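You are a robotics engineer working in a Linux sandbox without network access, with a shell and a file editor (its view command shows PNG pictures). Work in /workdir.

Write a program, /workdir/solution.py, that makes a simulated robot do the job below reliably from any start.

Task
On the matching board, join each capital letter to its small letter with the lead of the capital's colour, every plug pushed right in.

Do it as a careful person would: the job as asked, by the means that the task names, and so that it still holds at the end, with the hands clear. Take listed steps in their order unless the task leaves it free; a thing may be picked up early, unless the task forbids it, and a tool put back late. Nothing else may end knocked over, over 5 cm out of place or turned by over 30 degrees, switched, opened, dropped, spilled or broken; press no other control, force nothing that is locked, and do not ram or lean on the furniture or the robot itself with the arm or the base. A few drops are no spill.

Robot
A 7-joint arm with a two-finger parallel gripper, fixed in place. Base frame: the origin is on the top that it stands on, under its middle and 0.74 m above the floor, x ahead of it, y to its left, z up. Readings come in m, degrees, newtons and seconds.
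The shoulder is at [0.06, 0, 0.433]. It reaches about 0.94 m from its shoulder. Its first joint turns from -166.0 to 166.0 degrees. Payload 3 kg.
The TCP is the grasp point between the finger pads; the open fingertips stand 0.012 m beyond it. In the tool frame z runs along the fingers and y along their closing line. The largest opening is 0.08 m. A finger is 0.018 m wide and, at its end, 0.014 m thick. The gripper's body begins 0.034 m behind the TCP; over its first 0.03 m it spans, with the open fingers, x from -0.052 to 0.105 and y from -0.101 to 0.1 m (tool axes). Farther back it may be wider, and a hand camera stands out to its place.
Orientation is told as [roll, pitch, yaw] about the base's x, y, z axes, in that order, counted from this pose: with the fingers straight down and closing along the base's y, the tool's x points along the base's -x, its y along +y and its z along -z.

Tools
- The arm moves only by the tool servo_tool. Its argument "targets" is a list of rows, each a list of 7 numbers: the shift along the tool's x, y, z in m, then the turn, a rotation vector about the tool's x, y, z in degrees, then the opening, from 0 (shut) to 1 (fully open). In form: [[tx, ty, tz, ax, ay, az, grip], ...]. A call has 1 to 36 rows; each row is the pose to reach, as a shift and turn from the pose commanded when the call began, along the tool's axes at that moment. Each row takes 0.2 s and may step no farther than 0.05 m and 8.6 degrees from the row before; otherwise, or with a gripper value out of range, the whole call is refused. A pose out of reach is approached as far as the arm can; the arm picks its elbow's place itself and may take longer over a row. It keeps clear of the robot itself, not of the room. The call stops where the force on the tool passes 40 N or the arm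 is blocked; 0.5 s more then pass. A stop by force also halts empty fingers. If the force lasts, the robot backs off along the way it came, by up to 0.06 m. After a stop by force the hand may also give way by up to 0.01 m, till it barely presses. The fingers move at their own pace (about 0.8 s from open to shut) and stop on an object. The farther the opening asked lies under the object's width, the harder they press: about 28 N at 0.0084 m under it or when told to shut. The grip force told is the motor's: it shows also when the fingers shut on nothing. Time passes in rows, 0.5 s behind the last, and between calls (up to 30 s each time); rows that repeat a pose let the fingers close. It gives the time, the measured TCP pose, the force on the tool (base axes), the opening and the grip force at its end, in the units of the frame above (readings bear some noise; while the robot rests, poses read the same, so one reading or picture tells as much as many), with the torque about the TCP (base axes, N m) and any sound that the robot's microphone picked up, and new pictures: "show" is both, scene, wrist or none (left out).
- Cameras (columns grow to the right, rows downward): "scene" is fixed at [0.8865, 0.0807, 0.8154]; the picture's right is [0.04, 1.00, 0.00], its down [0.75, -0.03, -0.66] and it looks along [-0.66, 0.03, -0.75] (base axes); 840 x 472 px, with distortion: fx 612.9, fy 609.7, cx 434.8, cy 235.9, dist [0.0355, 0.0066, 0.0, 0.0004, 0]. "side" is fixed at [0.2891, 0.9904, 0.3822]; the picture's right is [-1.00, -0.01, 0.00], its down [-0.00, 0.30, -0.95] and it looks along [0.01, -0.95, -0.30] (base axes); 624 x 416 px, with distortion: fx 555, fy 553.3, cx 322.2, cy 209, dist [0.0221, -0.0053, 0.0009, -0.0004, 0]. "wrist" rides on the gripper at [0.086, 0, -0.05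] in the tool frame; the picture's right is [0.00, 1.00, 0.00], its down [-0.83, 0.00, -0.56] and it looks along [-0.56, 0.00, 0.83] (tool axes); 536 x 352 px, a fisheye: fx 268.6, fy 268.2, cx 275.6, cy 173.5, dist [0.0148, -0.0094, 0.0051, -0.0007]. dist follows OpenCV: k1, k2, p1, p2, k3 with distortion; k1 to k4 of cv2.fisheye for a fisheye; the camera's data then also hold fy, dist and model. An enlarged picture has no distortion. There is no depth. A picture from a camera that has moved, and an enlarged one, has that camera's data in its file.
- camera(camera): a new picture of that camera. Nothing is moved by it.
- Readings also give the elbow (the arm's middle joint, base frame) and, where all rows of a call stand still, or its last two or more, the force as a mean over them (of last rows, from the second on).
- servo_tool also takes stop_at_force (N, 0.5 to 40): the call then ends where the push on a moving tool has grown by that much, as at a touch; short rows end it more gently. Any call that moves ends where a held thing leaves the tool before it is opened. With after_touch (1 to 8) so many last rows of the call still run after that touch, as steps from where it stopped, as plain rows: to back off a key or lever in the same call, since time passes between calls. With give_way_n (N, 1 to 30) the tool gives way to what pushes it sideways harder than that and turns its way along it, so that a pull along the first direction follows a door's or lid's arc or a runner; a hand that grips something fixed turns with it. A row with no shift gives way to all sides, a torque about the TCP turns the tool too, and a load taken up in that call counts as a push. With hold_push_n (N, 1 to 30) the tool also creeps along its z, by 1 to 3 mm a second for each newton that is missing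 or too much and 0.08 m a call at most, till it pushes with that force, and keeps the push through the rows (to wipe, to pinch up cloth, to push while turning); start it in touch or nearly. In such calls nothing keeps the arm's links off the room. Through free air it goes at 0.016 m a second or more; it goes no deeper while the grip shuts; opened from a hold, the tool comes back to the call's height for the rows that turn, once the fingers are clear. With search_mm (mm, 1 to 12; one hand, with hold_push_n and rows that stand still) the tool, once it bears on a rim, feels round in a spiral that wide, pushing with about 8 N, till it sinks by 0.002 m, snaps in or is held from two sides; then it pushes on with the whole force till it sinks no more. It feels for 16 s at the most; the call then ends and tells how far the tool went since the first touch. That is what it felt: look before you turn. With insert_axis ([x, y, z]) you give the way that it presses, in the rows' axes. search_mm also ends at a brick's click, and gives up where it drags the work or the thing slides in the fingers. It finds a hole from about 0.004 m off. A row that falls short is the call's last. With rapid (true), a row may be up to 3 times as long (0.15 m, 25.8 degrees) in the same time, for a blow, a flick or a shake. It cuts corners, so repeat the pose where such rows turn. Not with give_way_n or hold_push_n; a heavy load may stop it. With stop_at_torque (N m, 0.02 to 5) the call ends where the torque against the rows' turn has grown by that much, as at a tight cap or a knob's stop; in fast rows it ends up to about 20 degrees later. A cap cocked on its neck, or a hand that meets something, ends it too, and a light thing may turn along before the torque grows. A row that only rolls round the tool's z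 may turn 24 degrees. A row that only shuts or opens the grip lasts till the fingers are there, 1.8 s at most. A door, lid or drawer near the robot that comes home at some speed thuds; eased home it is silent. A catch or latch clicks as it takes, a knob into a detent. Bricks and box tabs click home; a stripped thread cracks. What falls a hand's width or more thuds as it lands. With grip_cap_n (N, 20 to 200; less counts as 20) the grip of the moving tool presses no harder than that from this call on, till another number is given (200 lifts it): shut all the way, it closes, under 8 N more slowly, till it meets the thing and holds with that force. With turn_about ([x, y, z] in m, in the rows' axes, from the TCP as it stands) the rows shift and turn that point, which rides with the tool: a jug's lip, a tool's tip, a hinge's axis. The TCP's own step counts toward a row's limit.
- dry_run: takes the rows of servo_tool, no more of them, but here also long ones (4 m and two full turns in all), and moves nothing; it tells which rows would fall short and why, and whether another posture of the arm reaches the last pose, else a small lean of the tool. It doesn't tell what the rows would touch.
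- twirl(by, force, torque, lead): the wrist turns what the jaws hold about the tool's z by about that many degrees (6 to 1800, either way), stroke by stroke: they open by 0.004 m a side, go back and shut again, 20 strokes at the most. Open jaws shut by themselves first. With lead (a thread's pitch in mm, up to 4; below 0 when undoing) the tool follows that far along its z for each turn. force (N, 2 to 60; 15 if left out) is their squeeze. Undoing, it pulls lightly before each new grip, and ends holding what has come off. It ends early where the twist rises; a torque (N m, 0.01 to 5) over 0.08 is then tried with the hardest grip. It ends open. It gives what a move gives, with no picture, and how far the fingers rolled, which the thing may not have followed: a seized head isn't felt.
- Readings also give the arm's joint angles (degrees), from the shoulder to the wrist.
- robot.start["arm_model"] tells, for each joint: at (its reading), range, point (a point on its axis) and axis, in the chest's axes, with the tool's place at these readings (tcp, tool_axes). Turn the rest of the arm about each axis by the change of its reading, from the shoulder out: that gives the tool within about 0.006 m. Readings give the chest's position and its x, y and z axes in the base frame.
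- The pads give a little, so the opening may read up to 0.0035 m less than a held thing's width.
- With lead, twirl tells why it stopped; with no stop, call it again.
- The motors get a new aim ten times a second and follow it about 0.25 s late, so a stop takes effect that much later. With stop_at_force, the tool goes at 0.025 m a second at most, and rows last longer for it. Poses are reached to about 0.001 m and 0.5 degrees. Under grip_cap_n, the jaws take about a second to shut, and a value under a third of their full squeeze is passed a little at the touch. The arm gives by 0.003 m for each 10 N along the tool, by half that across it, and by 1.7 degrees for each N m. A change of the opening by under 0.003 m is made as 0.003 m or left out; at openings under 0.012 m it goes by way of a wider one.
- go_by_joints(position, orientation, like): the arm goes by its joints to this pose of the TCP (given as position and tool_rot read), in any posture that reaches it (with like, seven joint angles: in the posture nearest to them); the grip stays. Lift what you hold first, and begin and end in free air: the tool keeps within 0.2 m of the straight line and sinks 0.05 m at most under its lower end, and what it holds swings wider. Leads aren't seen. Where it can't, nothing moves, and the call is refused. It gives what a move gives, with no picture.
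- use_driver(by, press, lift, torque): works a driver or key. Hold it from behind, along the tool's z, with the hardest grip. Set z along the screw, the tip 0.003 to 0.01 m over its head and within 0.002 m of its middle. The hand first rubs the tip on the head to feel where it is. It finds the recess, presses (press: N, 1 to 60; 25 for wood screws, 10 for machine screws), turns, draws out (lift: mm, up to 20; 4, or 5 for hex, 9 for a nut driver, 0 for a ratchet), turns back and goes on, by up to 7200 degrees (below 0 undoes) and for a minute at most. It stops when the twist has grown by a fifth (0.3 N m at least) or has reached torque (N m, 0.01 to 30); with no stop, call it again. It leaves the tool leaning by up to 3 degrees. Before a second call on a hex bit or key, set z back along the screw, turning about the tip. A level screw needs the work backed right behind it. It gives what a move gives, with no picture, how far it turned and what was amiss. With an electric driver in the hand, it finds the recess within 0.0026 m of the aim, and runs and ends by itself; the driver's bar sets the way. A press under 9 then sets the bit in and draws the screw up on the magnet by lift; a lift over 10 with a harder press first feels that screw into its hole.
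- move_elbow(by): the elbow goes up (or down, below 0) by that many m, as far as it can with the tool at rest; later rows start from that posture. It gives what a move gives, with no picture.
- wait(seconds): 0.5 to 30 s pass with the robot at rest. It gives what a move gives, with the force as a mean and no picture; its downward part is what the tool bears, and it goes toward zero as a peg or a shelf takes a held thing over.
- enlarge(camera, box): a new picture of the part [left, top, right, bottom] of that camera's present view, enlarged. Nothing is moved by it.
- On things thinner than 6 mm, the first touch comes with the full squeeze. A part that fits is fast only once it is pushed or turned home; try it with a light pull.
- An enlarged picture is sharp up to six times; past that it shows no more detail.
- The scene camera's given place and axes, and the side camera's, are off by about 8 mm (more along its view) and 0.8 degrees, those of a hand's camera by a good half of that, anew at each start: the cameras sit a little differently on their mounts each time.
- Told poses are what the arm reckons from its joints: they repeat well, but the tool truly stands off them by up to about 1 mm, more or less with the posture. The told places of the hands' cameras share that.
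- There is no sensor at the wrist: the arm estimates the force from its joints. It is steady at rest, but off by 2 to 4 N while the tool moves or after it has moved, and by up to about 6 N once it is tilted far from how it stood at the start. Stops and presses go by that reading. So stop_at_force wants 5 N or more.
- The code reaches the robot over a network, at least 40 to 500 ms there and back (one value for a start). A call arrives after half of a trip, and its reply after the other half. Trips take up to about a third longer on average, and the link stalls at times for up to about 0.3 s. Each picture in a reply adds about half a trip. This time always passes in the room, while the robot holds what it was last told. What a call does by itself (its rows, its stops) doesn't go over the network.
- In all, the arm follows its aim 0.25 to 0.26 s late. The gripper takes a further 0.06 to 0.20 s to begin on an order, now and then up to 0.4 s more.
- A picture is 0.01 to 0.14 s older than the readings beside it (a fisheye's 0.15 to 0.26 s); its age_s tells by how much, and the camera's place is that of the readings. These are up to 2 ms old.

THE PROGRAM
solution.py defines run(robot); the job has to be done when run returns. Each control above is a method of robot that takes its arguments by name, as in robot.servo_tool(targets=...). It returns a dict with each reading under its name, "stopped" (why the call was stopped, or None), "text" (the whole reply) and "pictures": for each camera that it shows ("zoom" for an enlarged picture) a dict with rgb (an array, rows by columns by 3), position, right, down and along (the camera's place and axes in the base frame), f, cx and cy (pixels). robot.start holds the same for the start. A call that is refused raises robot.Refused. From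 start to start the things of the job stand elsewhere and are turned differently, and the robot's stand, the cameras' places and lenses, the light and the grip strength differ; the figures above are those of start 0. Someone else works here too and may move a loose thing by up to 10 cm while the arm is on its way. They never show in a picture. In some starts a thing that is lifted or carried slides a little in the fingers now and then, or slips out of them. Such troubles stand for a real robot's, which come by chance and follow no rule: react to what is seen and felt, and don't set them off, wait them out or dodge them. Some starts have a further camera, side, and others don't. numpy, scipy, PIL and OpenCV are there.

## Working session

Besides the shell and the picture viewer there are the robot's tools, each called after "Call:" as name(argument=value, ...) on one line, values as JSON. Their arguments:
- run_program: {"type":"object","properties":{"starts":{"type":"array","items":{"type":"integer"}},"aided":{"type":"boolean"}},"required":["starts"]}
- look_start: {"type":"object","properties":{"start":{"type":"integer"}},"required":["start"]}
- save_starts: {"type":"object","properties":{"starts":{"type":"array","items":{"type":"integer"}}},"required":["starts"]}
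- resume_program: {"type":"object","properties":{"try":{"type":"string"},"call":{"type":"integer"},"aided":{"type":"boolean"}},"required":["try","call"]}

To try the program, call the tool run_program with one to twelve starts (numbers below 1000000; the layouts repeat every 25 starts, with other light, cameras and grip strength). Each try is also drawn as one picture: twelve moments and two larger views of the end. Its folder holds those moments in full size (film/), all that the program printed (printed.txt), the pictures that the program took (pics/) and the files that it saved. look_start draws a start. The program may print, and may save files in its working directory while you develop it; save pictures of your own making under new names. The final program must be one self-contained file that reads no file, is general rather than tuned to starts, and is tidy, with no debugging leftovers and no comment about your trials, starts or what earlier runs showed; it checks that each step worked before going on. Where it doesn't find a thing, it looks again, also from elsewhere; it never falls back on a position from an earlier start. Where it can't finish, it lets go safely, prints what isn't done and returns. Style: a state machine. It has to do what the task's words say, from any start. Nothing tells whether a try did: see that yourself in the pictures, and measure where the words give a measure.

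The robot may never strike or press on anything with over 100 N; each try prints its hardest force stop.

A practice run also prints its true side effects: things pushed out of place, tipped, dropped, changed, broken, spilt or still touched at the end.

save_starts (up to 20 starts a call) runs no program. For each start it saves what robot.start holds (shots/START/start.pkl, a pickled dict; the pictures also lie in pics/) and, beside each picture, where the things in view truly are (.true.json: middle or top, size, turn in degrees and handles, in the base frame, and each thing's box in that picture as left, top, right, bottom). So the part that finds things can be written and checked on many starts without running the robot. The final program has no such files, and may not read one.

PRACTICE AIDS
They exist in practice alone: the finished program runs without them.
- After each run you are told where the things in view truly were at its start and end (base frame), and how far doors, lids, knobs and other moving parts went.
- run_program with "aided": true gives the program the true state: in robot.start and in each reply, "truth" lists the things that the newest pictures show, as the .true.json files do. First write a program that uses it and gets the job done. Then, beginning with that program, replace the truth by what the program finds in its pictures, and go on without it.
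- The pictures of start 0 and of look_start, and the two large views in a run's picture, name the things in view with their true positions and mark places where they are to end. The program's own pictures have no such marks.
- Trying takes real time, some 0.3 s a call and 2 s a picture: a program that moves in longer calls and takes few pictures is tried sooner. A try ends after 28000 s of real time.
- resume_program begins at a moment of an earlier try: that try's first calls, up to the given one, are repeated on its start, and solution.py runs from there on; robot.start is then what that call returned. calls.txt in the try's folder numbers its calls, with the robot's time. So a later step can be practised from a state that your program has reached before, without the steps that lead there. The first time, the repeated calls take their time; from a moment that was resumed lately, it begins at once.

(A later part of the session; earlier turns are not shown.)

```bash
cd /workdir; sed -n 420,500p dev/parts/80_job.py; cat dev/parts/70_plan.py
```

```text
        if self.proud > HOME and not self.spent(('press', self.socket), 4):
            return self.press
        self.room.seated[self.socket] = self.lead
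        self.unsure[self.socket] = self.proud > HOME
        return self.leave

    def height_of(self, lead, index):
        picture = self.arm.look(self.board.socket(index) + lattice((-0.015, 0.015), (-0.015, 0.015), (-0.004, 0.05)))
        return standing_height(self.board, index, self.view(picture, lead))

    def press(self):
        """Shuts the fingers on the cord's sleeve, so that they bear on the barrel's rim, and presses the plug home."""
        self.arm.settle(self.over_rim(self.proud + 0.002), 0.0006)
        self.arm.grip(0.0)
        if self.arm.gap < 0.002:
            self.arm.grip(0.024)
            return self.leave
        snapped = self.bear_down(self.proud + 0.016, 35.0)
        self.proud = 0.0 if snapped else (self.arm.pose.place - self.over_rim(0.0015).place)[2]
        return self.release

    def leave(self):
        """Draws the open fingers back from the plug."""
        arm, self.held = self.arm, None
        arm.feel([arm.pose.shifted(-0.03 * arm.pose.axes[:, 2])], 15.0)
        arm.follow([arm.pose.shifted(-0.06 * arm.pose.axes[:, 2])], step=0.02, rest=0)
        return self.overlook

    def relay(self):
        """Lays the lead down where its plug can be taken properly."""
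        arm, held = self.arm, self.held
        self.draw_out()
        hand = np.concatenate([BODY, finger_points(0.03)])
        rest = np.clip(np.degrees(np.arctan2(held.axis[2] * np.sign(held.axis[0]), abs(held.axis[0]))), -30.0, PICK_LEAN)
        for middle, way in berths(self.room, self.clutter, self.lead, self.far_end, self.anchor)[:30]:
            yaw = azimuth(way) + (180.0 if held.axis[0] > 0 else 0.0)
            pose = pinch(level(middle - way * (0.05 if self.by_cord else 0.005)), yaw, rest, 0.0)
            behind = pose.shifted(0.04 * UP - 0.05 * way)
            if min(self.room.clearance(p.at(hand)) for p in (pose, behind)) < 0.008:
                continue
            line = np.linspace(arm.pose.place, pose.place, 12)
            height = 0.22 if self.board.gap(line).min() < 0.06 else 0.13
            down = [behind, pose.shifted(0.02 * UP), pose]
            path, ease = arm.route([lifted(arm.pose, height)], [lifted(behind, height), *down], self.within_tether)
            if ease > 0.3:
                if arm.take(path, step=0.025) and arm.feel(down[:2], 12.0):
                    arm.feel([pose], 6.0, 0.003)
                break
        return self.let_go

    def let_go(self):
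        self.arm.grip(max(self.arm.gap + 0.012, 0.02))
        self.held = None
        return self.back_off

    def back_off(self):
        """Takes the empty hand up out of the way."""
        self.arm.feel([Grasp(self.arm.pose, 0, 0, None, False).approach[0]], 20.0)
        return self.overlook

    def inspect(self):
        return self.finish

    def finish(self):
        """Takes the hand clear and tells what isn't done."""
        self.arm.opening = WIDEST
        self.arm.follow([lifted(self.arm.pose, TRAVEL_HEIGHT + 0.1)])
        if not self.capitals:
            print('Not done: the matching board was not found.')
        for lead, sockets in enumerate(zip(self.capitals, self.smalls)):
            for letter, index in zip((LETTERS[lead], LETTERS[lead].lower()), sockets):
                if index not in self.room.seated:
                    print(f'Not done: no plug is pushed home at {letter}.')


def run(robot):
    Job(robot).run()

# ----------------------------------------------------------------------------- room for the hand

def lattice(xs, ys, zs):
    return np.stack(np.meshgrid(xs, ys, zs), -1).reshape(-1, 3)


def finger_points(opening):
    ys = opening / 2 + np.array([0.0, 0.005, 0.01, 0.014])
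    pads = lattice([-0.009, -0.003, 0.003, 0.009], [*ys, *-ys], [0.012, 0.007, 0.002, -0.008])
    ys = opening / 2 + np.array([0.002, 0.014, 0.026])
    return np.concatenate([pads, lattice([-0.0105, 0.0105], [*ys, *-ys], [-0.02, -0.03])])


def body_points():
    span = np.linspace(-0.101, 0.101, 19)
    ring = np.array([heading(angle) for angle in range(0, 360, 30)])
    corners = [(0.091, -0.084), (0.109, -0.070), (0.096, -0.0515), (0.076, -0.064), (0.06, -0.08), (0.045, -0.09)]
    camera = np.concatenate([np.linspace(*side, 5, endpoint=False) for side in zip(corners, corners[1:])])
    return np.concatenate([
        lattice([-0.019, 0.0, 0.019], span, [-0.036]), lattice([-0.024, 0.024], span[::2], [-0.06, -0.085]),
        lattice([-0.052, -0.04], [-0.018, -0.006, 0.006, 0.018], [-0.048, -0.058, -0.07, -0.085]),
        [(x, y, z) for x, z in camera for y in (-0.0125, 0.0125)],
        *[ring * size - [0, 0, back] for size, back in ((0.046, 0.112), (0.05, 0.15), (0.06, 0.19), (0.06, 0.24))]])


BODY = body_points()


def table_outline(picture):
    """The lowest and highest corner of the wooden top, as far as the picture shows it."""
    grid = Grid((-0.2, -0.9), (0.9, 0.9), 0.005)
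    points = grid.points(0.0)
    wood = wood_colour(picture)
    warm = (chroma(picture.sample(points)) @ wood / (wood @ wood) > 0.68) & picture.shows(points)
    labels, count = ndimage.label(ndimage.binary_opening(warm, iterations=3))
    top = labels == 1 + np.bincount(labels.ravel(), minlength=2)[1:].argmax()
    x, y = np.ma.array(grid.x, mask=~top), np.ma.array(grid.y, mask=~top)
    return np.array([[np.ma.median(x.min(0)), np.ma.median(y.min(1))], [np.ma.median(x.max(0)), np.ma.median(y.max(1))]])


@dataclass
class Room:
    """What the hand has to keep clear of."""
    board: Board
    table: np.ndarray
    seated: dict = field(default_factory=dict)      # socket: lead

    def clearance(self, points):
        gaps = [box_gap(self.board.local(points), np.append(BOARD_MIDDLE, -0.05), np.append(BOARD_HALF, 0.05)),
                stand_gap(points)]
        for index in self.seated:
            foot = self.board.socket(index)
            gaps.append(segment_gap(points, foot, foot + (BARREL + RELIEF - 0.004) * UP) - PLUG_RADIUS)
        return min(gap.min() for gap in gaps)

    def stands(self, plug, eye=None):
        """Whether a plug that was seen (from eye alone, if given) is one of those in the sockets."""
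        axes = [self.board.socket(index) + np.outer([0.0, 0.015, 0.03], UP) for index in self.seated]
        return any(segment_gap(axis, plug.middle, plug.middle if eye is None else eye).min() < 0.012 for axis in axes)

    def support(self, point):
        return self.board.place[2] if self.board.gap(point) < 0 else 0.0

    def table_margin(self, points):
        return min((points[..., :2] - self.table[0]).min(), (self.table[1] - points[..., :2]).min())


class Clutter:
    """Where the leads lie on the table, as all of the pictures that take in a place show it."""

    def __init__(self, pictures, palette, board, grid):
        self.grid, self.plugs = grid, []
        points = grid.points(CORD_RADIUS)
        seen = np.array([picture.shows(points) for picture in pictures])
        self.leads = []
        for lead in range(len(palette.colours)):
            shares = np.array([picture.sample(points, palette.mask(picture, lead)) for picture in pictures])
            lying = (np.where(seen, shares, 1.0).min(0) > 0.3) & seen.any(0) & (board.gap(points) > 0.004)
            labels, _ = ndimage.label(ndimage.binary_dilation(lying, iterations=2))
            spans = [0] + [np.hypot(r.stop - r.start, c.stop - c.start) for r, c in ndimage.find_objects(labels)]
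            self.leads.append(lying & (np.array(spans)[labels] * grid.step > 0.035))

    def distances(self, leads):
        free = ~np.any([self.leads[lead] for lead in leads], axis=0)
        return cv2.distanceTransform(free.astype(np.uint8), cv2.DIST_L2, 5) * self.grid.step

    def strangers(self, lead):
        """How far it is from each cell to any of the other leads."""
        return self.distances([other for other in range(len(self.leads)) if other != lead])

    def lies_under(self, lead, other):
        """Whether the other lead's cord hides more pieces of this one's than the other way round."""
        disc = cv2.getStructuringElement(cv2.MORPH_ELLIPSE, (21, 21))
        hidden = []
        for lower, upper in ((lead, other), (other, lead)):
            wide = cv2.dilate(self.leads[lower].astype(np.uint8), np.ones((3, 3), np.uint8))
            hidden.append(ndimage.label(self.leads[upper] & (cv2.morphologyEx(wide, cv2.MORPH_CLOSE, disc) > wide))[1])
        return hidden[0] > hidden[1]

    def cords(self, lead):
        """Places on the lead's cord, each with the way that it runs there."""
        cells = np.argwhere(self.leads[lead]) * self.grid.step + self.grid.low
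        left, found = cells, []
        while len(left):
            near = cells[np.linalg.norm(cells - left[0], axis=1) < 0.009]
            left = left[np.linalg.norm(left - left[0], axis=1) > 0.012]
            if len(near) > 8:
                spread, ways = np.linalg.eigh(np.cov(near.T))
                if spread[0] < 0.0019 ** 2 and spread[1] > 0.004 ** 2:
                    found.append((level(near.mean(0), CORD_RADIUS), level(ways[:, 1])))
        return found


# ----------------------------------------------------------------------------- planning

@dataclass
class Grasp:
    pose: Frame
    opening: float
    cost: float
    plug: Plug              # for a grasp of the cord, only its place and direction
    by_cord: bool

    @property
    def approach(self):
        """From where the hand last looks, down to the grasp."""
        outward = heading(bearing(self.pose.place)) * np.clip(0.30 - radius(self.pose.place), 0.0, 0.05)
        return [self.pose.shifted(0.06 * UP + outward), self.pose.shifted(0.02 * UP), self.pose]


def finger_drop(lean):
    """How far the leaning fingers reach below the TCP."""
    return 0.009 * abs(np.sin(np.radians(lean))) + 0.012 * np.cos(np.radians(lean))


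def pinch(point, yaw, lean, support):
    return Frame(level(point, max(point[2], support + finger_drop(lean))), hand_axes(yaw, lean))


def awkwardness(pose):
    """0 for a pose that the arm takes easily, about 1 where it hardly can."""
    wrist = pose.at([0, 0, -WRIST])
    outward = heading(bearing(pose.place))
    folded = (0.36 - np.linalg.norm(wrist - SHOULDER)) / 0.07
    bent_back = (pose.axes[:, 2] @ outward - 0.5) / 0.21
    cramped = (0.21 - radius(pose.place) + 0.07 * pose.axes[:, 2] @ outward) / 0.06
    return max(folded, bent_back, cramped, (radius(wrist) - 0.62) / 0.1, 0.0)


def pressed_flat(plug, room):
    """How the plug will lie once the leaning hand has pressed its rising cord down."""
    support = room.support(plug.tip)
    if plug.tip[2] > support + 0.0075 or not -5.0 < plug.dip < 28.0 or room.support(plug.at(0.07)) != support:
        return plug
    axis = heading(azimuth(plug.axis))
    return Plug(plug.lead, level(plug.tip - (PIN + BARREL / 2) * axis, support + PLUG_RADIUS), axis)


def grasps(room, clutter, lead, plugs):
    """The ways to take the lead that there is room for, best first.

    The best is from behind a plug, leaning so that it can go straight to its socket.  Any
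    other grasp of a plug, or at last of the cord, only serves to lay it down somewhere better.
    """
    strangers = clutter.strangers(lead)
    anything = clutter.distances(range(len(clutter.leads)))
    found = []

    def offer(point, yaw, lean, opening, cost, plug, by_cord=False):
        grasp = Grasp(pinch(point, yaw, lean, room.support(point)), opening, cost, plug, by_cord)
        effort = awkwardness(grasp.pose)
        if effort > 1.3 or grasp.pose.at(BODY)[:, 2].min() < 0.004:
            return
        fingers = finger_points(opening)
        hand = np.concatenate([fingers, BODY])
        clear = room.clearance(np.concatenate([pose.at(BODY) for pose in grasp.approach]))
        if clear < 0.003 or room.clearance(grasp.pose.shifted(0.004 * UP).at(fingers)) < 0.003:
            return
        points = grasp.pose.at(hand)
        low = points[points[:, 2] < grasp.pose.place[2] + 0.02]
        jaws = point + np.outer(np.linspace(-0.5, 0.5, 9) * opening, grasp.pose.axes[:, 1])
        loose = [segment_gap(np.concatenate([low, jaws]), *other.at([-0.004, BARREL + 0.004])).min() - PLUG_RADIUS
                 for other in clutter.plugs if other is not plug]
        treads = points[:len(fingers)][points[:len(fingers), 2] < 0.005]
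        loose += [clutter.grid.read(anything, treads, 0.05).min(initial=0.05),
                  clutter.grid.read(strangers, jaws, 0.05).min()]
        if min(loose) > 0.001:
            grasp.cost += 1.5 * effort ** 2 + max(1 - clear / 0.015, 0) + max(1 - min(loose) / 0.005, 0)
            found.append(grasp)

    for plug in plugs:
        flat, ahead = pressed_flat(plug, room), azimuth(plug.axis)
        for slant in (0, -12, 12, -24, 24, -40, 40, -55, 55):
            opening = (2 * PLUG_RADIUS + 0.018 * abs(np.sin(np.radians(slant)))) / np.cos(np.radians(slant)) + 0.011
            lean = min(PICK_LEAN, GRIP_ANGLE - flat.dip)
            if abs(slant) < 30 and lean + flat.dip > PICK_LEAN - 3:
                offer(flat.at(GRIP_BACK), ahead + 180 + slant, lean, opening, abs(slant) / 20, plug)
            for side, lean in product((180, 0), (35, 20, 0, -15, -30)):
                offer(plug.middle, ahead + side + slant, lean, opening,
                      4.0 + abs(slant) / 20 + (side == 0) / 2 + abs(lean - 10) / 60, plug)
    if not found or min(grasp.cost for grasp in found) > 7.0:
        for point, way in clutter.cords(lead):
            ends = [(np.linalg.norm(plug.at(BARREL + RELIEF + 0.02) - point), plug) for plug in plugs]
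            distance, plug = min(ends, key=lambda end: end[0], default=(0.1, None))
            ahead = azimuth(way if plug is None else way * np.sign(way @ (plug.middle - point)))
            for slant, side, lean in product((0, -30, 30), (180, 0), (20, 0, -20)):
                offer(point, ahead + side + slant, lean, 0.014 + abs(slant) * 0.0003,
                      7.0 + 15 * distance + abs(slant) / 30 + (side == 0) / 2 + abs(lean) / 60,
                      Plug(lead, point, heading(ahead)), True)
    return sorted(found, key=lambda grasp: grasp.cost)


def berth_cost(room, grid, strangers, middle, way):
    """How poor a place this is for a plug to lie in until it is taken to its socket."""
    pose = pinch(middle - (GRIP_BACK - BARREL / 2) * way, azimuth(way) + 180, PICK_LEAN, 0.0)
    margin = room.table_margin(middle + np.outer([0.03, -0.1], way))
    clear = room.clearance(pose.at(BODY))
    crowd = grid.read(strangers, middle + np.outer([0.03, 0.0, -0.04, -0.09], way), 0.1).min()
    return (2 * awkwardness(pose) ** 2 + 3 * max(1 - margin / 0.09, 0) ** 2 + 10 * (margin < 0.02)
            + 2 * max(1 - clear / 0.035, 0) ** 2 + 2.5 * max(1 - crowd / 0.08, 0) ** 2)


def best_trail(room, clutter, lead, index):
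    """The cost of the best direction from a socket in which to leave its lead's other plug lying, and that direction."""
    strangers = clutter.strangers(lead)
    socket = room.board.socket(index)
    empty = np.array([room.board.socket(k) for k in range(len(SOCKETS)) if k != index and k not in room.seated])

    def cost(way):
        cord = socket + np.outer(np.linspace(0.12, TETHER, 8), way)
        crossed = np.mean(clutter.grid.read(strangers, cord, 0.1) < 0.015)
        covered = (segment_gap(empty, socket, cord[-1]) < 0.025).sum()
        cramped = max(1 - box_gap(cord, STAND_MIDDLE, STAND_HALF).min() / 0.04, 0)
        return berth_cost(room, clutter.grid, strangers, cord[-1], way) + 2 * crossed + 0.7 * covered + 2 * cramped

    return min(((cost(way), way) for way in map(heading, range(0, 360, 4))), key=lambda entry: entry[0])


def berths(room, clutter, lead, start, anchor):
    """Good places (middle, way) to lay a plug down in, best first; its cord will trail toward the anchor, or start."""
    strangers = clutter.strangers(lead)
    found = []
    for middle in Grid(room.table[0] + 0.06, room.table[1] - 0.06, 0.04).points(PLUG_RADIUS).reshape(-1, 3):
        distance = np.linalg.norm(level(middle - start))
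        if distance > 0.4 or room.board.gap(middle) < 0.05 or not 0.24 < radius(middle) < 0.6:
            continue
        if anchor is not None and np.linalg.norm(level(middle - anchor)) > TETHER + 0.01:
            continue
        trail = azimuth(middle - (start if anchor is None else anchor))
        for turn in (0, -25, 25, -50, 50):
            way = heading(trail + turn)
            cost = berth_cost(room, clutter.grid, strangers, middle, way) + abs(turn) / 80 + 3 * abs(distance - 0.2)
            found.append((cost, middle, way))
    return [(middle, way) for _, middle, way in sorted(found, key=lambda entry: entry[0])]


def straightened(held, index):
    """The plug as its socket has to pivot it in the fingers, if it is held too flat for the hand to have room."""
    angle = np.degrees(np.arctan2(held.axis[2], held.axis[0]))
    lack = np.clip(LEAST_ANGLES[index // len(COLUMNS)] - angle, 0.0, 9.0)
    axis = turned([0.0, -np.radians(lack), 0.0]) @ held.axis
    return Plug(held.lead, held.at(GRIP_BACK) + (GRIP_BACK - BARREL / 2) * axis, axis)


def upright(held, board, index, turn, height):
    """The pose that holds the plug's tip this high over a socket, the hand leaning off over the small letters."""
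    axis = straightened(held, index).axis
    behind = unit(np.cross(axis, np.cross([0.0, 0.0, -1.0], axis)))
    down, back = -board.axes[:, 2], board.axes @ heading(turn - 90.0)
    axes = np.column_stack([down, back, np.cross(down, back)]) @ np.array([axis, behind, np.cross(axis, behind)])
    return Frame(board.socket(index) - height * down - axes @ held.tip, axes)


def insertion_turns(room, held, index):
    """The ways (cost, turn) that the hand has room to lean in while it pushes this plug home, best first."""
    found = []
    for turn in (0, -5, 5, -10, 10, -20, 20, -30, 30, -45, 45):
        home = upright(straightened(held, index), room.board, index, turn, -PIN)
        hand = home.at(np.concatenate([BODY, finger_points(0.026)]))
        clear = min(room.clearance(hand), hand[:, 2].min() - 0.004)
        if clear > 0.001:
            found.append((abs(turn) / 50 + max(1 - clear / 0.005, 0), turn))
    return sorted(found)


def cord_on_socket(board, index, views):
    """Where a cord lies on a socket's disc, as all these (picture, masks) views show it, and the way off the disc."""
    spots = lattice(*[np.arange(-0.0075, 0.0076, 0.0005)] * 2, CORD_RADIUS)
    spots = spots[np.linalg.norm(spots[:, :2], axis=1) < 0.0072]
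    points = board.at(SOCKETS[index] + spots)[None]
    shares = np.min([[picture.sample(points, mask)[0] for mask in masks] for picture, masks in views], axis=0)
    covered = spots[shares.max(0) > 0.5] * [1, 1, 0]
    if len(covered) < 20:
        return None
    middle = covered.mean(0)
    across = middle if np.linalg.norm(middle) > 0.003 else level(np.linalg.eigh(np.cov(covered[:, :2].T))[1][:, 0])
    return board.axes @ middle, board.axes @ unit(across if across @ middle >= 0 else -across)
```

```bash
cd /workdir; cat dev/parts/55_joints.py dev/parts/60_arm.py dev/debug.py
```

```text
# ----------------------------------------------------------------------------- postures

class Joints:
    """The arm's chain of joints, for telling ahead which postures a path will take it through."""

    def __init__(self, start):
        model = start['arm_model']
        chest = Frame(np.array(start['chest position']), np.array(start['chest axes']).T)
        self.zero = np.radians(model['at'])
        self.low, self.high = np.radians(model['range']).T
        self.points, self.axes = chest.at(model['point']), np.array(model['axis']) @ chest.axes.T
        self.tool = Frame(chest.at(model['tcp']), chest.axes @ np.array(model['tool_axes']).T)

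    def chain(self, angles):
        """The tool's pose, and a point on each joint's axis with that axis."""
        turn, shift, points, axes = np.eye(3), np.zeros(3), np.zeros((7, 3)), np.zeros((7, 3))
        for k, own in enumerate(turned(self.axes * (angles - self.zero)[:, None])):
            points[k], axes[k] = turn @ self.points[k] + shift, turn @ self.axes[k]
            turn = turn @ own
            shift = points[k] - turn @ self.points[k]
        return Frame(turn @ self.tool.place + shift, turn @ self.tool.axes), points, axes

    def rates(self, angles):
        """The tool's pose, and how it and the elbow's height change with each joint."""
        tool, points, axes = self.chain(angles)
        rise = np.cross(axes, points[3] - points)[:, 2] * (np.arange(7) < 3)
        return tool, np.vstack([np.cross(axes, tool.place - points).T, 0.3 * axes.T]), rise

    def solve(self, angles, pose):
        """The posture for a pose close by, with the least motion of the joints; or None."""
        for _ in range(8):
            tool, rates, _ = self.rates(angles)
            error = np.append(pose.place - tool.place, 0.3 * Rotation.from_matrix(pose.axes @ tool.axes.T).as_rotvec())
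            if np.linalg.norm(error) < 0.001:
                return angles
            for _ in range(2):
                step = rates.T @ np.linalg.solve(rates @ rates.T + 1e-4 * np.eye(6), error)
                rates = rates * ((angles + step > self.low) & (angles + step < self.high))
            angles = np.clip(angles + step, self.low, self.high)
        return None

    def elbow_up(self, angles):
        """The posture that comes of raising the elbow as far as it goes; the same one if that would twist the arm."""
        first, pose, before = angles, self.chain(angles)[0], None
        for _ in range(60):
            _, rates, rise = self.rates(angles)
            way = np.linalg.svd(rates)[2][-1]
            way = way * np.sign(way @ rise)
            if before is not None and way @ before < 0 or self.margin(angles + 0.07 * way) < 0.0:
                break
            moved = self.solve(angles + 0.07 * way, pose)
            if moved is None:
                break
            angles, before = moved, way
        return first if self.twist(angles) > max(self.twist(first), 45.0) else angles

    @staticmethod
    def twist(angles):
        """How far the upper arm is turned about itself."""
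        return abs(np.degrees(angles[2]))

    def comfort(self, angles):
        """1 for a posture far from all that makes the arm fall short, down to 0."""
        return min(0.1 + self.margin(angles) / 10.0, self.clearance(angles) / 0.015,
                   (175.0 - self.twist(angles)) / 105.0, 0.3 + abs(np.degrees(angles[5])) / 25.0, 1.0)

    def margin(self, angles):
        return np.degrees(np.minimum(angles - self.low, self.high - angles).min())

    def clearance(self, angles):
        """How far the forearm and the wrist are from the things on the table and from the robot's own foot."""
        _, points, axes = self.chain(angles)
        wrist = points[5] + np.outer([-0.08, 0.0, 0.08], axes[5])
        balls = np.concatenate([wrist, wrist - 0.12 * axes[4]])
        return min(balls[:, 2].min() - 0.015, stand_gap(balls).min()) - LINK_RADIUS

# ----------------------------------------------------------------------------- the arm

def hand_axes(yaw, lean):
    """Fingers down, camera toward yaw + 180 degrees; the hand leans away from that side by lean."""
    return Rotation.from_euler('yz', [lean, yaw], degrees=True).as_matrix() @ TOOL_DOWN


def yaw_of(pose):
    return azimuth(pose.axes[:, 1]) - 90.0


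def bearing(point):
    return azimuth(point - SHOULDER)


def radius(point):
    return np.linalg.norm(level(point - SHOULDER))


def lifted(pose, height=0.0):
    """The pose at this height or higher, and far enough from the shoulder for the arm to fold to it."""
    pose = pose.shifted(max(height - pose.place[2], 0.0) * UP)
    while np.linalg.norm(pose.at([0, 0, -WRIST]) - SHOULDER) < 0.32 or radius(pose.place) < 0.22:
        pose = pose.shifted(0.01 * heading(bearing(pose.place)))
    return pose


def swing(start, goal, other_way=False, upright=False):
    """Poses from start to goal, the hand turning about the vertical the way its last joint allows."""
    ends = [bearing(pose.place) + wrap(yaw_of(pose) - bearing(pose.place) - 35.0) + 35.0 for pose in (start, goal)]
    if other_way:
        ends[1] -= 360.0 * np.sign(ends[1] - ends[0])
    leans = [Rotation.from_matrix(turned(-np.radians(yaw) * UP) @ pose.axes @ TOOL_DOWN).as_rotvec()
             for yaw, pose in zip(ends, (start, goal))]
    count = int(max(3, abs(ends[1] - ends[0]) / 30.0, np.linalg.norm(goal.place - start.place) / 0.1)) + 1
    poses = []
    for part in np.arange(1, count) / count:
        lean = leans[0] + part * (leans[1] - leans[0])
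        if upright:
            lean = leans[0] * max(1 - count * part, 0) + leans[1] * max(1 - count * (1 - part), 0)
        axes = turned(np.radians(ends[0] + part * (ends[1] - ends[0])) * UP) @ turned(lean) @ TOOL_DOWN
        poses.append(lifted(Frame(start.place + part * (goal.place - start.place), axes)))
    return poses + [goal]


def viewpoint(target, distance, yaw, lean):
    """The hand's pose from which its camera looks straight at the target."""
    axes = hand_axes(yaw, lean)
    return Frame(target - axes @ (distance * EYE.axes[:, 2] + EYE.place), axes)


class Path:
    """Straight moves through some poses, measured in steps of at most this length and this turn."""

    def __init__(self, poses, length, degrees):
        turns = Rotation.from_matrix([pose.axes for pose in poses])
        self.places = np.array([pose.place for pose in poses])
        steps = np.maximum(np.linalg.norm(np.diff(self.places, axis=0), axis=1) / length,
                           np.degrees((turns[:-1].inv() * turns[1:]).magnitude()) / degrees)
        self.marks = np.concatenate([[0.0], np.cumsum(steps + 1e-6)])
        self.turns, self.steps = Slerp(self.marks, turns), self.marks[-1]

    def at(self, steps):
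        steps = np.minimum(steps, self.steps)
        places = np.column_stack([np.interp(steps, self.marks, self.places[:, k]) for k in range(3)])
        return [Frame(*pose) for pose in zip(places, self.turns(steps).as_matrix())]


class Arm:
    """Moves and pictures.  Every move is reckoned from the pose last measured."""

    def __init__(self, robot):
        self.robot = robot
        self.joints = Joints(robot.start)
        self.lens = robot.start['pictures']['wrist']
        self.mount = np.zeros(6)
        self.bias = np.zeros(3)     # from the arm's readings to the camera's
        self.opening = robot.start['finger_gap']
        self.sounds = set()
        self.note(robot.start)

    def note(self, reply):
        self.reply = reply
        axes = Rotation.from_euler('xyz', reply['tool_rot'], degrees=True).as_matrix() @ TOOL_DOWN
        self.pose = Frame(reply['position'] + self.bias, axes)
        self.angles = np.radians(reply['joint angles'])
        self.sounds.update((reply.get('heard') or '').replace(',', ' ').split())
        return reply

    @property
    def gap(self):
        return self.reply['finger_gap']

    def rows(self, poses):
        grip = float(np.clip(self.opening / WIDEST, 0.0, 1.0))
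        return [[*map(float, self.pose.local(pose.place)),
                 *map(float, Rotation.from_matrix(self.pose.axes.T @ pose.axes).as_rotvec(degrees=True)), grip]
                for pose in poses]

    def ease(self, *legs):
        """How easily the arm would go these ways, raising its elbow before each: 1 with room to spare, 0 not at all."""
        angles, pose, ease = self.angles, self.pose, 1.0
        for leg in filter(None, legs):
            angles, path = self.joints.elbow_up(angles), Path([pose, *leg], 0.1, 20.0)
            for pose in path.at(np.union1d(np.arange(1.0, path.steps), path.marks[1:])):
                angles = self.joints.solve(angles, pose)
                if angles is None:
                    return 0.0
                ease = min(ease, self.joints.comfort(angles))
        return max(ease, 0.0)

    def route(self, before, after, allowed=lambda path: True):
        """The easiest way through the poses before, round to the first of those after, and its ease with the rest."""
        best = None, 0.0
        for other_way, upright in product((False, True), repeat=2):
            path = [*before, *swing(before[-1], after[0], other_way, upright)]
            ease = self.ease(path, after[1:]) * (0.6 if other_way else 1.0) if allowed(path) else 0.0
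            if ease > best[1]:
                best = path, ease
            if ease > 0.6:
                break
        return best

    def raise_elbow(self):
        if np.abs(self.joints.elbow_up(self.angles) - self.angles).max() > 0.15:
            self.note(self.robot.move_elbow(by=0.4))

    def take(self, path, step=0.04):
        """Goes a way from route.  False if the arm doesn't get there."""
        self.raise_elbow()
        if not self.follow(path, step) or not self.pose.near(path[-1], 0.015, 3.0):
            return False
        self.raise_elbow()
        return True

    def follow(self, poses, step=0.04, rest=1, **guard):
        """Goes through the poses, starting and ending each call gently.  False if it was stopped on the way."""
        path = Path([self.pose, *poses], step, 7.5)
        calls = int(np.ceil(path.steps / 22))
        count = int(np.ceil(path.steps / calls))
        paces = np.ones(count) if count < 4 else np.concatenate([[0.35, 0.7], np.ones(count - 2), [0.7, 0.35]])
        for call in range(calls):
            parts = np.append(np.cumsum(paces) / paces.sum(), np.ones(rest if call == calls - 1 else 0))
            poses = path.at((call + parts) * path.steps / calls)
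            if self.note(self.robot.servo_tool(targets=self.rows(poses), **guard))['stopped']:
                return False
            if not self.pose.near(poses[-1], 0.02, 4.0):
                return False
        return True

    def feel(self, poses, force=8.0, step=0.005):
        """Goes slowly and stops at a touch.  True if nothing was touched."""
        return self.follow(poses, step, rest=1, stop_at_force=force)

    def settle(self, pose, distance=0.0003):
        for _ in range(3):
            if self.pose.near(pose, distance, 0.4) or not self.feel([pose], 12.0):
                break

    def grip(self, opening):
        self.opening = opening
        self.note(self.robot.servo_tool(targets=self.rows([self.pose] * 2)))

    def travel(self, goal):
        """Takes the empty hand to a pose in free air; where it can't from its posture, then from a plain one."""
        return self.joints.twist(self.angles) < 70.0 and self.go_over(goal) or self.unwind() and self.go_over(goal)

    def go_over(self, goal):
        if self.pose.near(goal, 0.002, 1.0):
            return True
        if self.pose.near(goal, 0.15, 25.0) and min(self.pose.place[2], goal.place[2]) > 0.16 and self.ease([goal]):
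            return self.follow([goal], rest=2)
        height = min(TRAVEL_HEIGHT, max(self.pose.place[2], goal.place[2]) + 0.1)
        path, _ = self.route([lifted(self.pose, height)], [lifted(goal, height), goal])
        if path is None:
            return False
        self.raise_elbow()
        return self.follow([*path, goal], rest=2)

    def look_down(self, target, distance, yaw):
        """Takes the camera over a place: straight over it, or where that is far out, as nearly as may be."""
        poses = [lifted(viewpoint(target, distance, yaw, lean)) for lean in (34.0, 24.0, 14.0, 4.0)]
        return self.travel(next((pose for pose in poses if np.linalg.norm(pose.at([0, 0, -WRIST]) - SHOULDER) < 0.64), poses[-1]))

    def unwind(self):
        """Goes by the joints to a plain posture, with the fingers down."""
        self.follow([lifted(self.pose, TRAVEL_HEIGHT + 0.1)])
        ahead = float(np.clip(bearing(self.pose.place), -70.0, 70.0))
        place = level(SHOULDER, 0.35) + 0.42 * heading(ahead)
        try:
            self.note(self.robot.go_by_joints(position=place.tolist(), orientation=[0.0, 0.0, ahead],
                                              like=[ahead, -10.0, 0.0, 140.0, 0.0, 50.0, 0.0]))
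        except self.robot.Refused:
            return False
        return True

    def look(self, points):
        """An enlarged picture of the hand camera that takes in these points, as far as it can."""
        eye = Frame(self.pose.at(EYE.place), self.pose.axes @ EYE.axes)
        local = Frame(eye.at(self.mount[:3]), eye.axes @ turned(self.mount[3:])).local(np.reshape(points, (-1, 3)))
        flat = np.clip(local[:, :2] / np.maximum(local[:, 2:], 1e-3), -1.5, 1.5)
        corners = np.array([[[x, y] for y in (flat[:, 1].min(), flat[:, 1].max())]
                            for x in (flat[:, 0].min(), flat[:, 0].max())])
        off = np.maximum(np.linalg.norm(corners, axis=-1, keepdims=True), 1e-9)
        pixels = [self.lens['cx'], self.lens['cy']] + self.lens['f'] * corners * np.arctan(off) / off
        size = np.array(self.lens['rgb'].shape[1::-1])
        low = np.clip([pixels[0, :, 0].max(), pixels[:, 0, 1].max()], 0, size - 40)
        high = np.clip([pixels[1, :, 0].min(), pixels[:, 1, 1].min()], low + 40, size)
        reply = self.robot.enlarge(camera='wrist', box=[int(v) for v in (*low, *high)])
        picture = Picture(reply['pictures']['zoom'], self.mount)
        axes = picture.told_axes @ EYE.axes.T
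        pose = Frame(picture.told_place - axes @ EYE.place, axes)
        self.bias, self.pose = self.bias + pose.place - self.pose.place, pose
        return picture


# ---- development only
import pickle as _pk, time as _t, traceback as _tb, sys as _sys
np.set_printoptions(precision=4, suppress=True, linewidth=200)
_LOG = []
import builtins as _b
_OUT = []
def print(*a, **k):
    line = ' '.join(map(str, a)); _OUT.append(line)
    if line.startswith(('Not done', 'real', 'Traceback', 'LIMIT')): _b.print(line)
NAMES = ['pink', 'yellow', 'green', 'blue']
LIMIT = 1200
STOP = lambda job: False
class _Spy:
    def __init__(s, robot):
        s._r = robot; s.n = 0; s.truth = None; s.clock = 0; s.last = None
    def __getattr__(s, name):
        v = getattr(s._r, name)
        if name in ('start', 'Refused'): return v
        def call(**kw):
            s.n += 1
            r = v(**kw)
            s.clock = r.get('clock', s.clock); s.truth = r.get('truth')
            if name == 'enlarge': s.last = r
            else:
                x = []
                if r['stopped'] and not (_J.now == 'grasp' and kw.get('stop_at_force') == 5.0): x.append('STOP ' + r['stopped'][15:70].replace('the force on the tool changed by', 'dF'))
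                if r.get('heard'): x.append('heard %s' % r['heard'])
                if name == 'servo_tool' and 'out of reach' in r['text']: x.append('SHORT ' + r['text'][r['text'].index('out of reach') + 43:].split('\n')[0][:40] + str(r['joint angles']))
                if name == 'go_by_joints': x.append('JUMP')
                if x: print('     #%d' % s.n, *x, r['position'], 'F', r['wrist_force'])
            return r
        return call
def _wrap(cls, name, after):
    f = getattr(cls, name)
    def g(self, *a, **k):
        r = f(self, *a, **k); after(self, r, *a, **k); return r
    setattr(cls, name, g)
def _pl(p): return '(%s %s az%.0f dip%.0f)' % (NAMES[p.lead][0], p.middle.round(3), azimuth(p.axis), p.dip)
def _ang(h): return np.degrees(np.arctan2(h.axis[2], h.axis[0]))
def _true(j, point):
    T = [t for t in j.arm.robot.truth or [] if t['name'] == NAMES[j.lead] + ' plug']
    return min(T, key=lambda t: np.linalg.norm(point - t['centre'])) if T else None
def _look(arm, pic, pts):
    who = _sys._getframe(2).f_code.co_name
    _LOG.append(dict(n=arm.robot.n, who=who, pic={k: v for k, v in arm.robot.last['pictures']['zoom'].items() if k != 'rgb'}, truth=arm.robot.last.get('truth'),
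                     state=_J.now, lead=_J.lead, socket=_J.socket, held=_J.held and (_J.held.middle.copy(), _J.held.axis.copy()), mount=arm.mount.copy(),
                     board=_J.room and (_J.board.place, _J.board.axes), seated=_J.room and dict(_J.room.seated), reading=arm.reply['position'], angles=arm.angles))
_wrap(Arm, 'look', _look)
_wrap(Job, 'look_closely', lambda j, r, *a: print('     near', *map(_pl, j.plugs), '+%d' % (len(j.nearby.plugs) - len(j.plugs))))
def _conf(j, r, g):
    print('     grasp cost %.1f yaw %.0f lean %.0f open %.3f%s' % (g.cost, yaw_of(g.pose), np.degrees(np.arcsin(g.pose.axes[2, 0])), g.opening, ' CORD' * g.by_cord), '->', r and _pl(r.plug), np.round(np.degrees(j.arm.angles)).astype(int))
_wrap(Job, 'confirm', _conf)
def _desc(j, r, a, p):
    if not r or abs(j.arm.pose.place[2] - p.place[2]) > 0.0015: print('     descend', r, 'dz %.4f' % (j.arm.pose.place[2] - p.place[2]))
_wrap(Job, 'descend', _desc)
def _held(j, r):
    p = j.held.carried_by(j.arm.pose); t = _true(j, p.middle)
    print('     held %s a%.1f grip%s tilt %.1f true %s gap %s' % (r, _ang(j.held), np.round(j.held.at(GRIP_BACK) * 1000, 1), 90 - p.dip, t and t['tilt'], j.arm.gap))
_wrap(Job, 'measure_held', _held)
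_wrap(Job, 'height_of', lambda j, r, *a: print('     stands', r if r is None else round(r * 1000, 2), (_true(j, j.board.socket(j.socket)) or {}).get('centre')))
_do = Job.draw_out
def _draw(j):
    p = j.arm.pose.place; _do(j)
    if np.linalg.norm(p - j.arm.pose.place) > 0.001: print('     drawn', np.round(j.arm.pose.place - p, 2))
Job.draw_out = _draw
def _run(self):
    global _J
    _J = self; state = self.survey; t0 = _t.time()
    _LOG.append(dict(who='start', n=0, start={k: v for k, v in self.arm.robot.start.items() if k != 'truth'}))
    self.now = 'start'
    if globals().get('RESUME'): state = RESUME(self)
    while state is not None:
        self.now = state.__name__
        if self.now not in ('choose', 'overlook'): print('#%d t%.0f %s' % (self.arm.robot.n, self.arm.robot.clock, self.now), '' if self.lead is None or self.now != 'seek' else '%s>%s' % (NAMES[self.lead], 'ABCDcadb'[self.socket]))
        _LOG.append(dict(n=self.arm.robot.n, who='state', state=self.now, job=_pk.dumps(_plain({k: v for k, v in self.__dict__.items() if k not in ('arm', 'clutter', 'nearby', 'overview')})), arm=(self.arm.mount, self.arm.bias, self.arm.opening),
                         angles=self.arm.angles, pose=(self.arm.pose.place, self.arm.pose.axes), clutter=_cl(self.clutter), nearby=_cl(self.nearby)))
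        try: state = state()
        except Exception:
            print(_tb.format_exc()); break
        if self.now == 'study' and self.palette: print('     board', self.board.place, '%.1f' % azimuth(self.board.axes[:, 0]), 'table', self.room.table.ravel())
        if self.now == 'choose':
            u = [NAMES[a][0] + '<' + NAMES[b][0] for a in range(4) for b in range(4) if a != b and self.clutter.lies_under(a, b)]
            if u: print('     under', *u)
        if self.now == 'align' and self.obstacle is not None: print('     cord at', *[np.round(v @ self.board.axes, 4)[:2] for v in self.obstacle])
        if self.now == 'carry' and state == self.align: print('     turn', self.turn, np.round(np.degrees(self.arm.angles)).astype(int))
        if self.now in ('enter', 'push') and self.held: print('     tip', np.round(1000 * (self.board.local(self.arm.pose.at(self.held.tip)) - SOCKETS[self.socket]), 1))
        if self.arm.robot.clock > LIMIT or STOP(self): print('LIMIT'); break
    print('real %.0f' % (_t.time() - t0), 'seated', self.room and sorted(self.room.seated), {k: v for k, v in self.tries.items() if v > 1})
    _LOG.append(dict(n=self.arm.robot.n, who='end', truth=self.arm.robot.truth))
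    _pk.dump(_LOG, open('log.pkl', 'wb'))
    open('trace.txt', 'w').write('\n'.join(_OUT) + '\n')
def _cl(c): return c and dict(grid=(c.grid.low, c.grid.step, c.grid.x.shape), leads=[np.packbits(m) for m in c.leads], plugs=_plain(c.plugs))
def _plain(o):
    if isinstance(o, (Frame, Plug, Room, Palette)): return ('obj', type(o).__name__, _plain(o.__dict__))
    if isinstance(o, Counter): return o
    if isinstance(o, dict): return {k: _plain(v) for k, v in o.items()}
    if isinstance(o, list): return [_plain(v) for v in o]
    return o
Job.run = _run
def run(robot):
    Job(_Spy(robot)).run()
```

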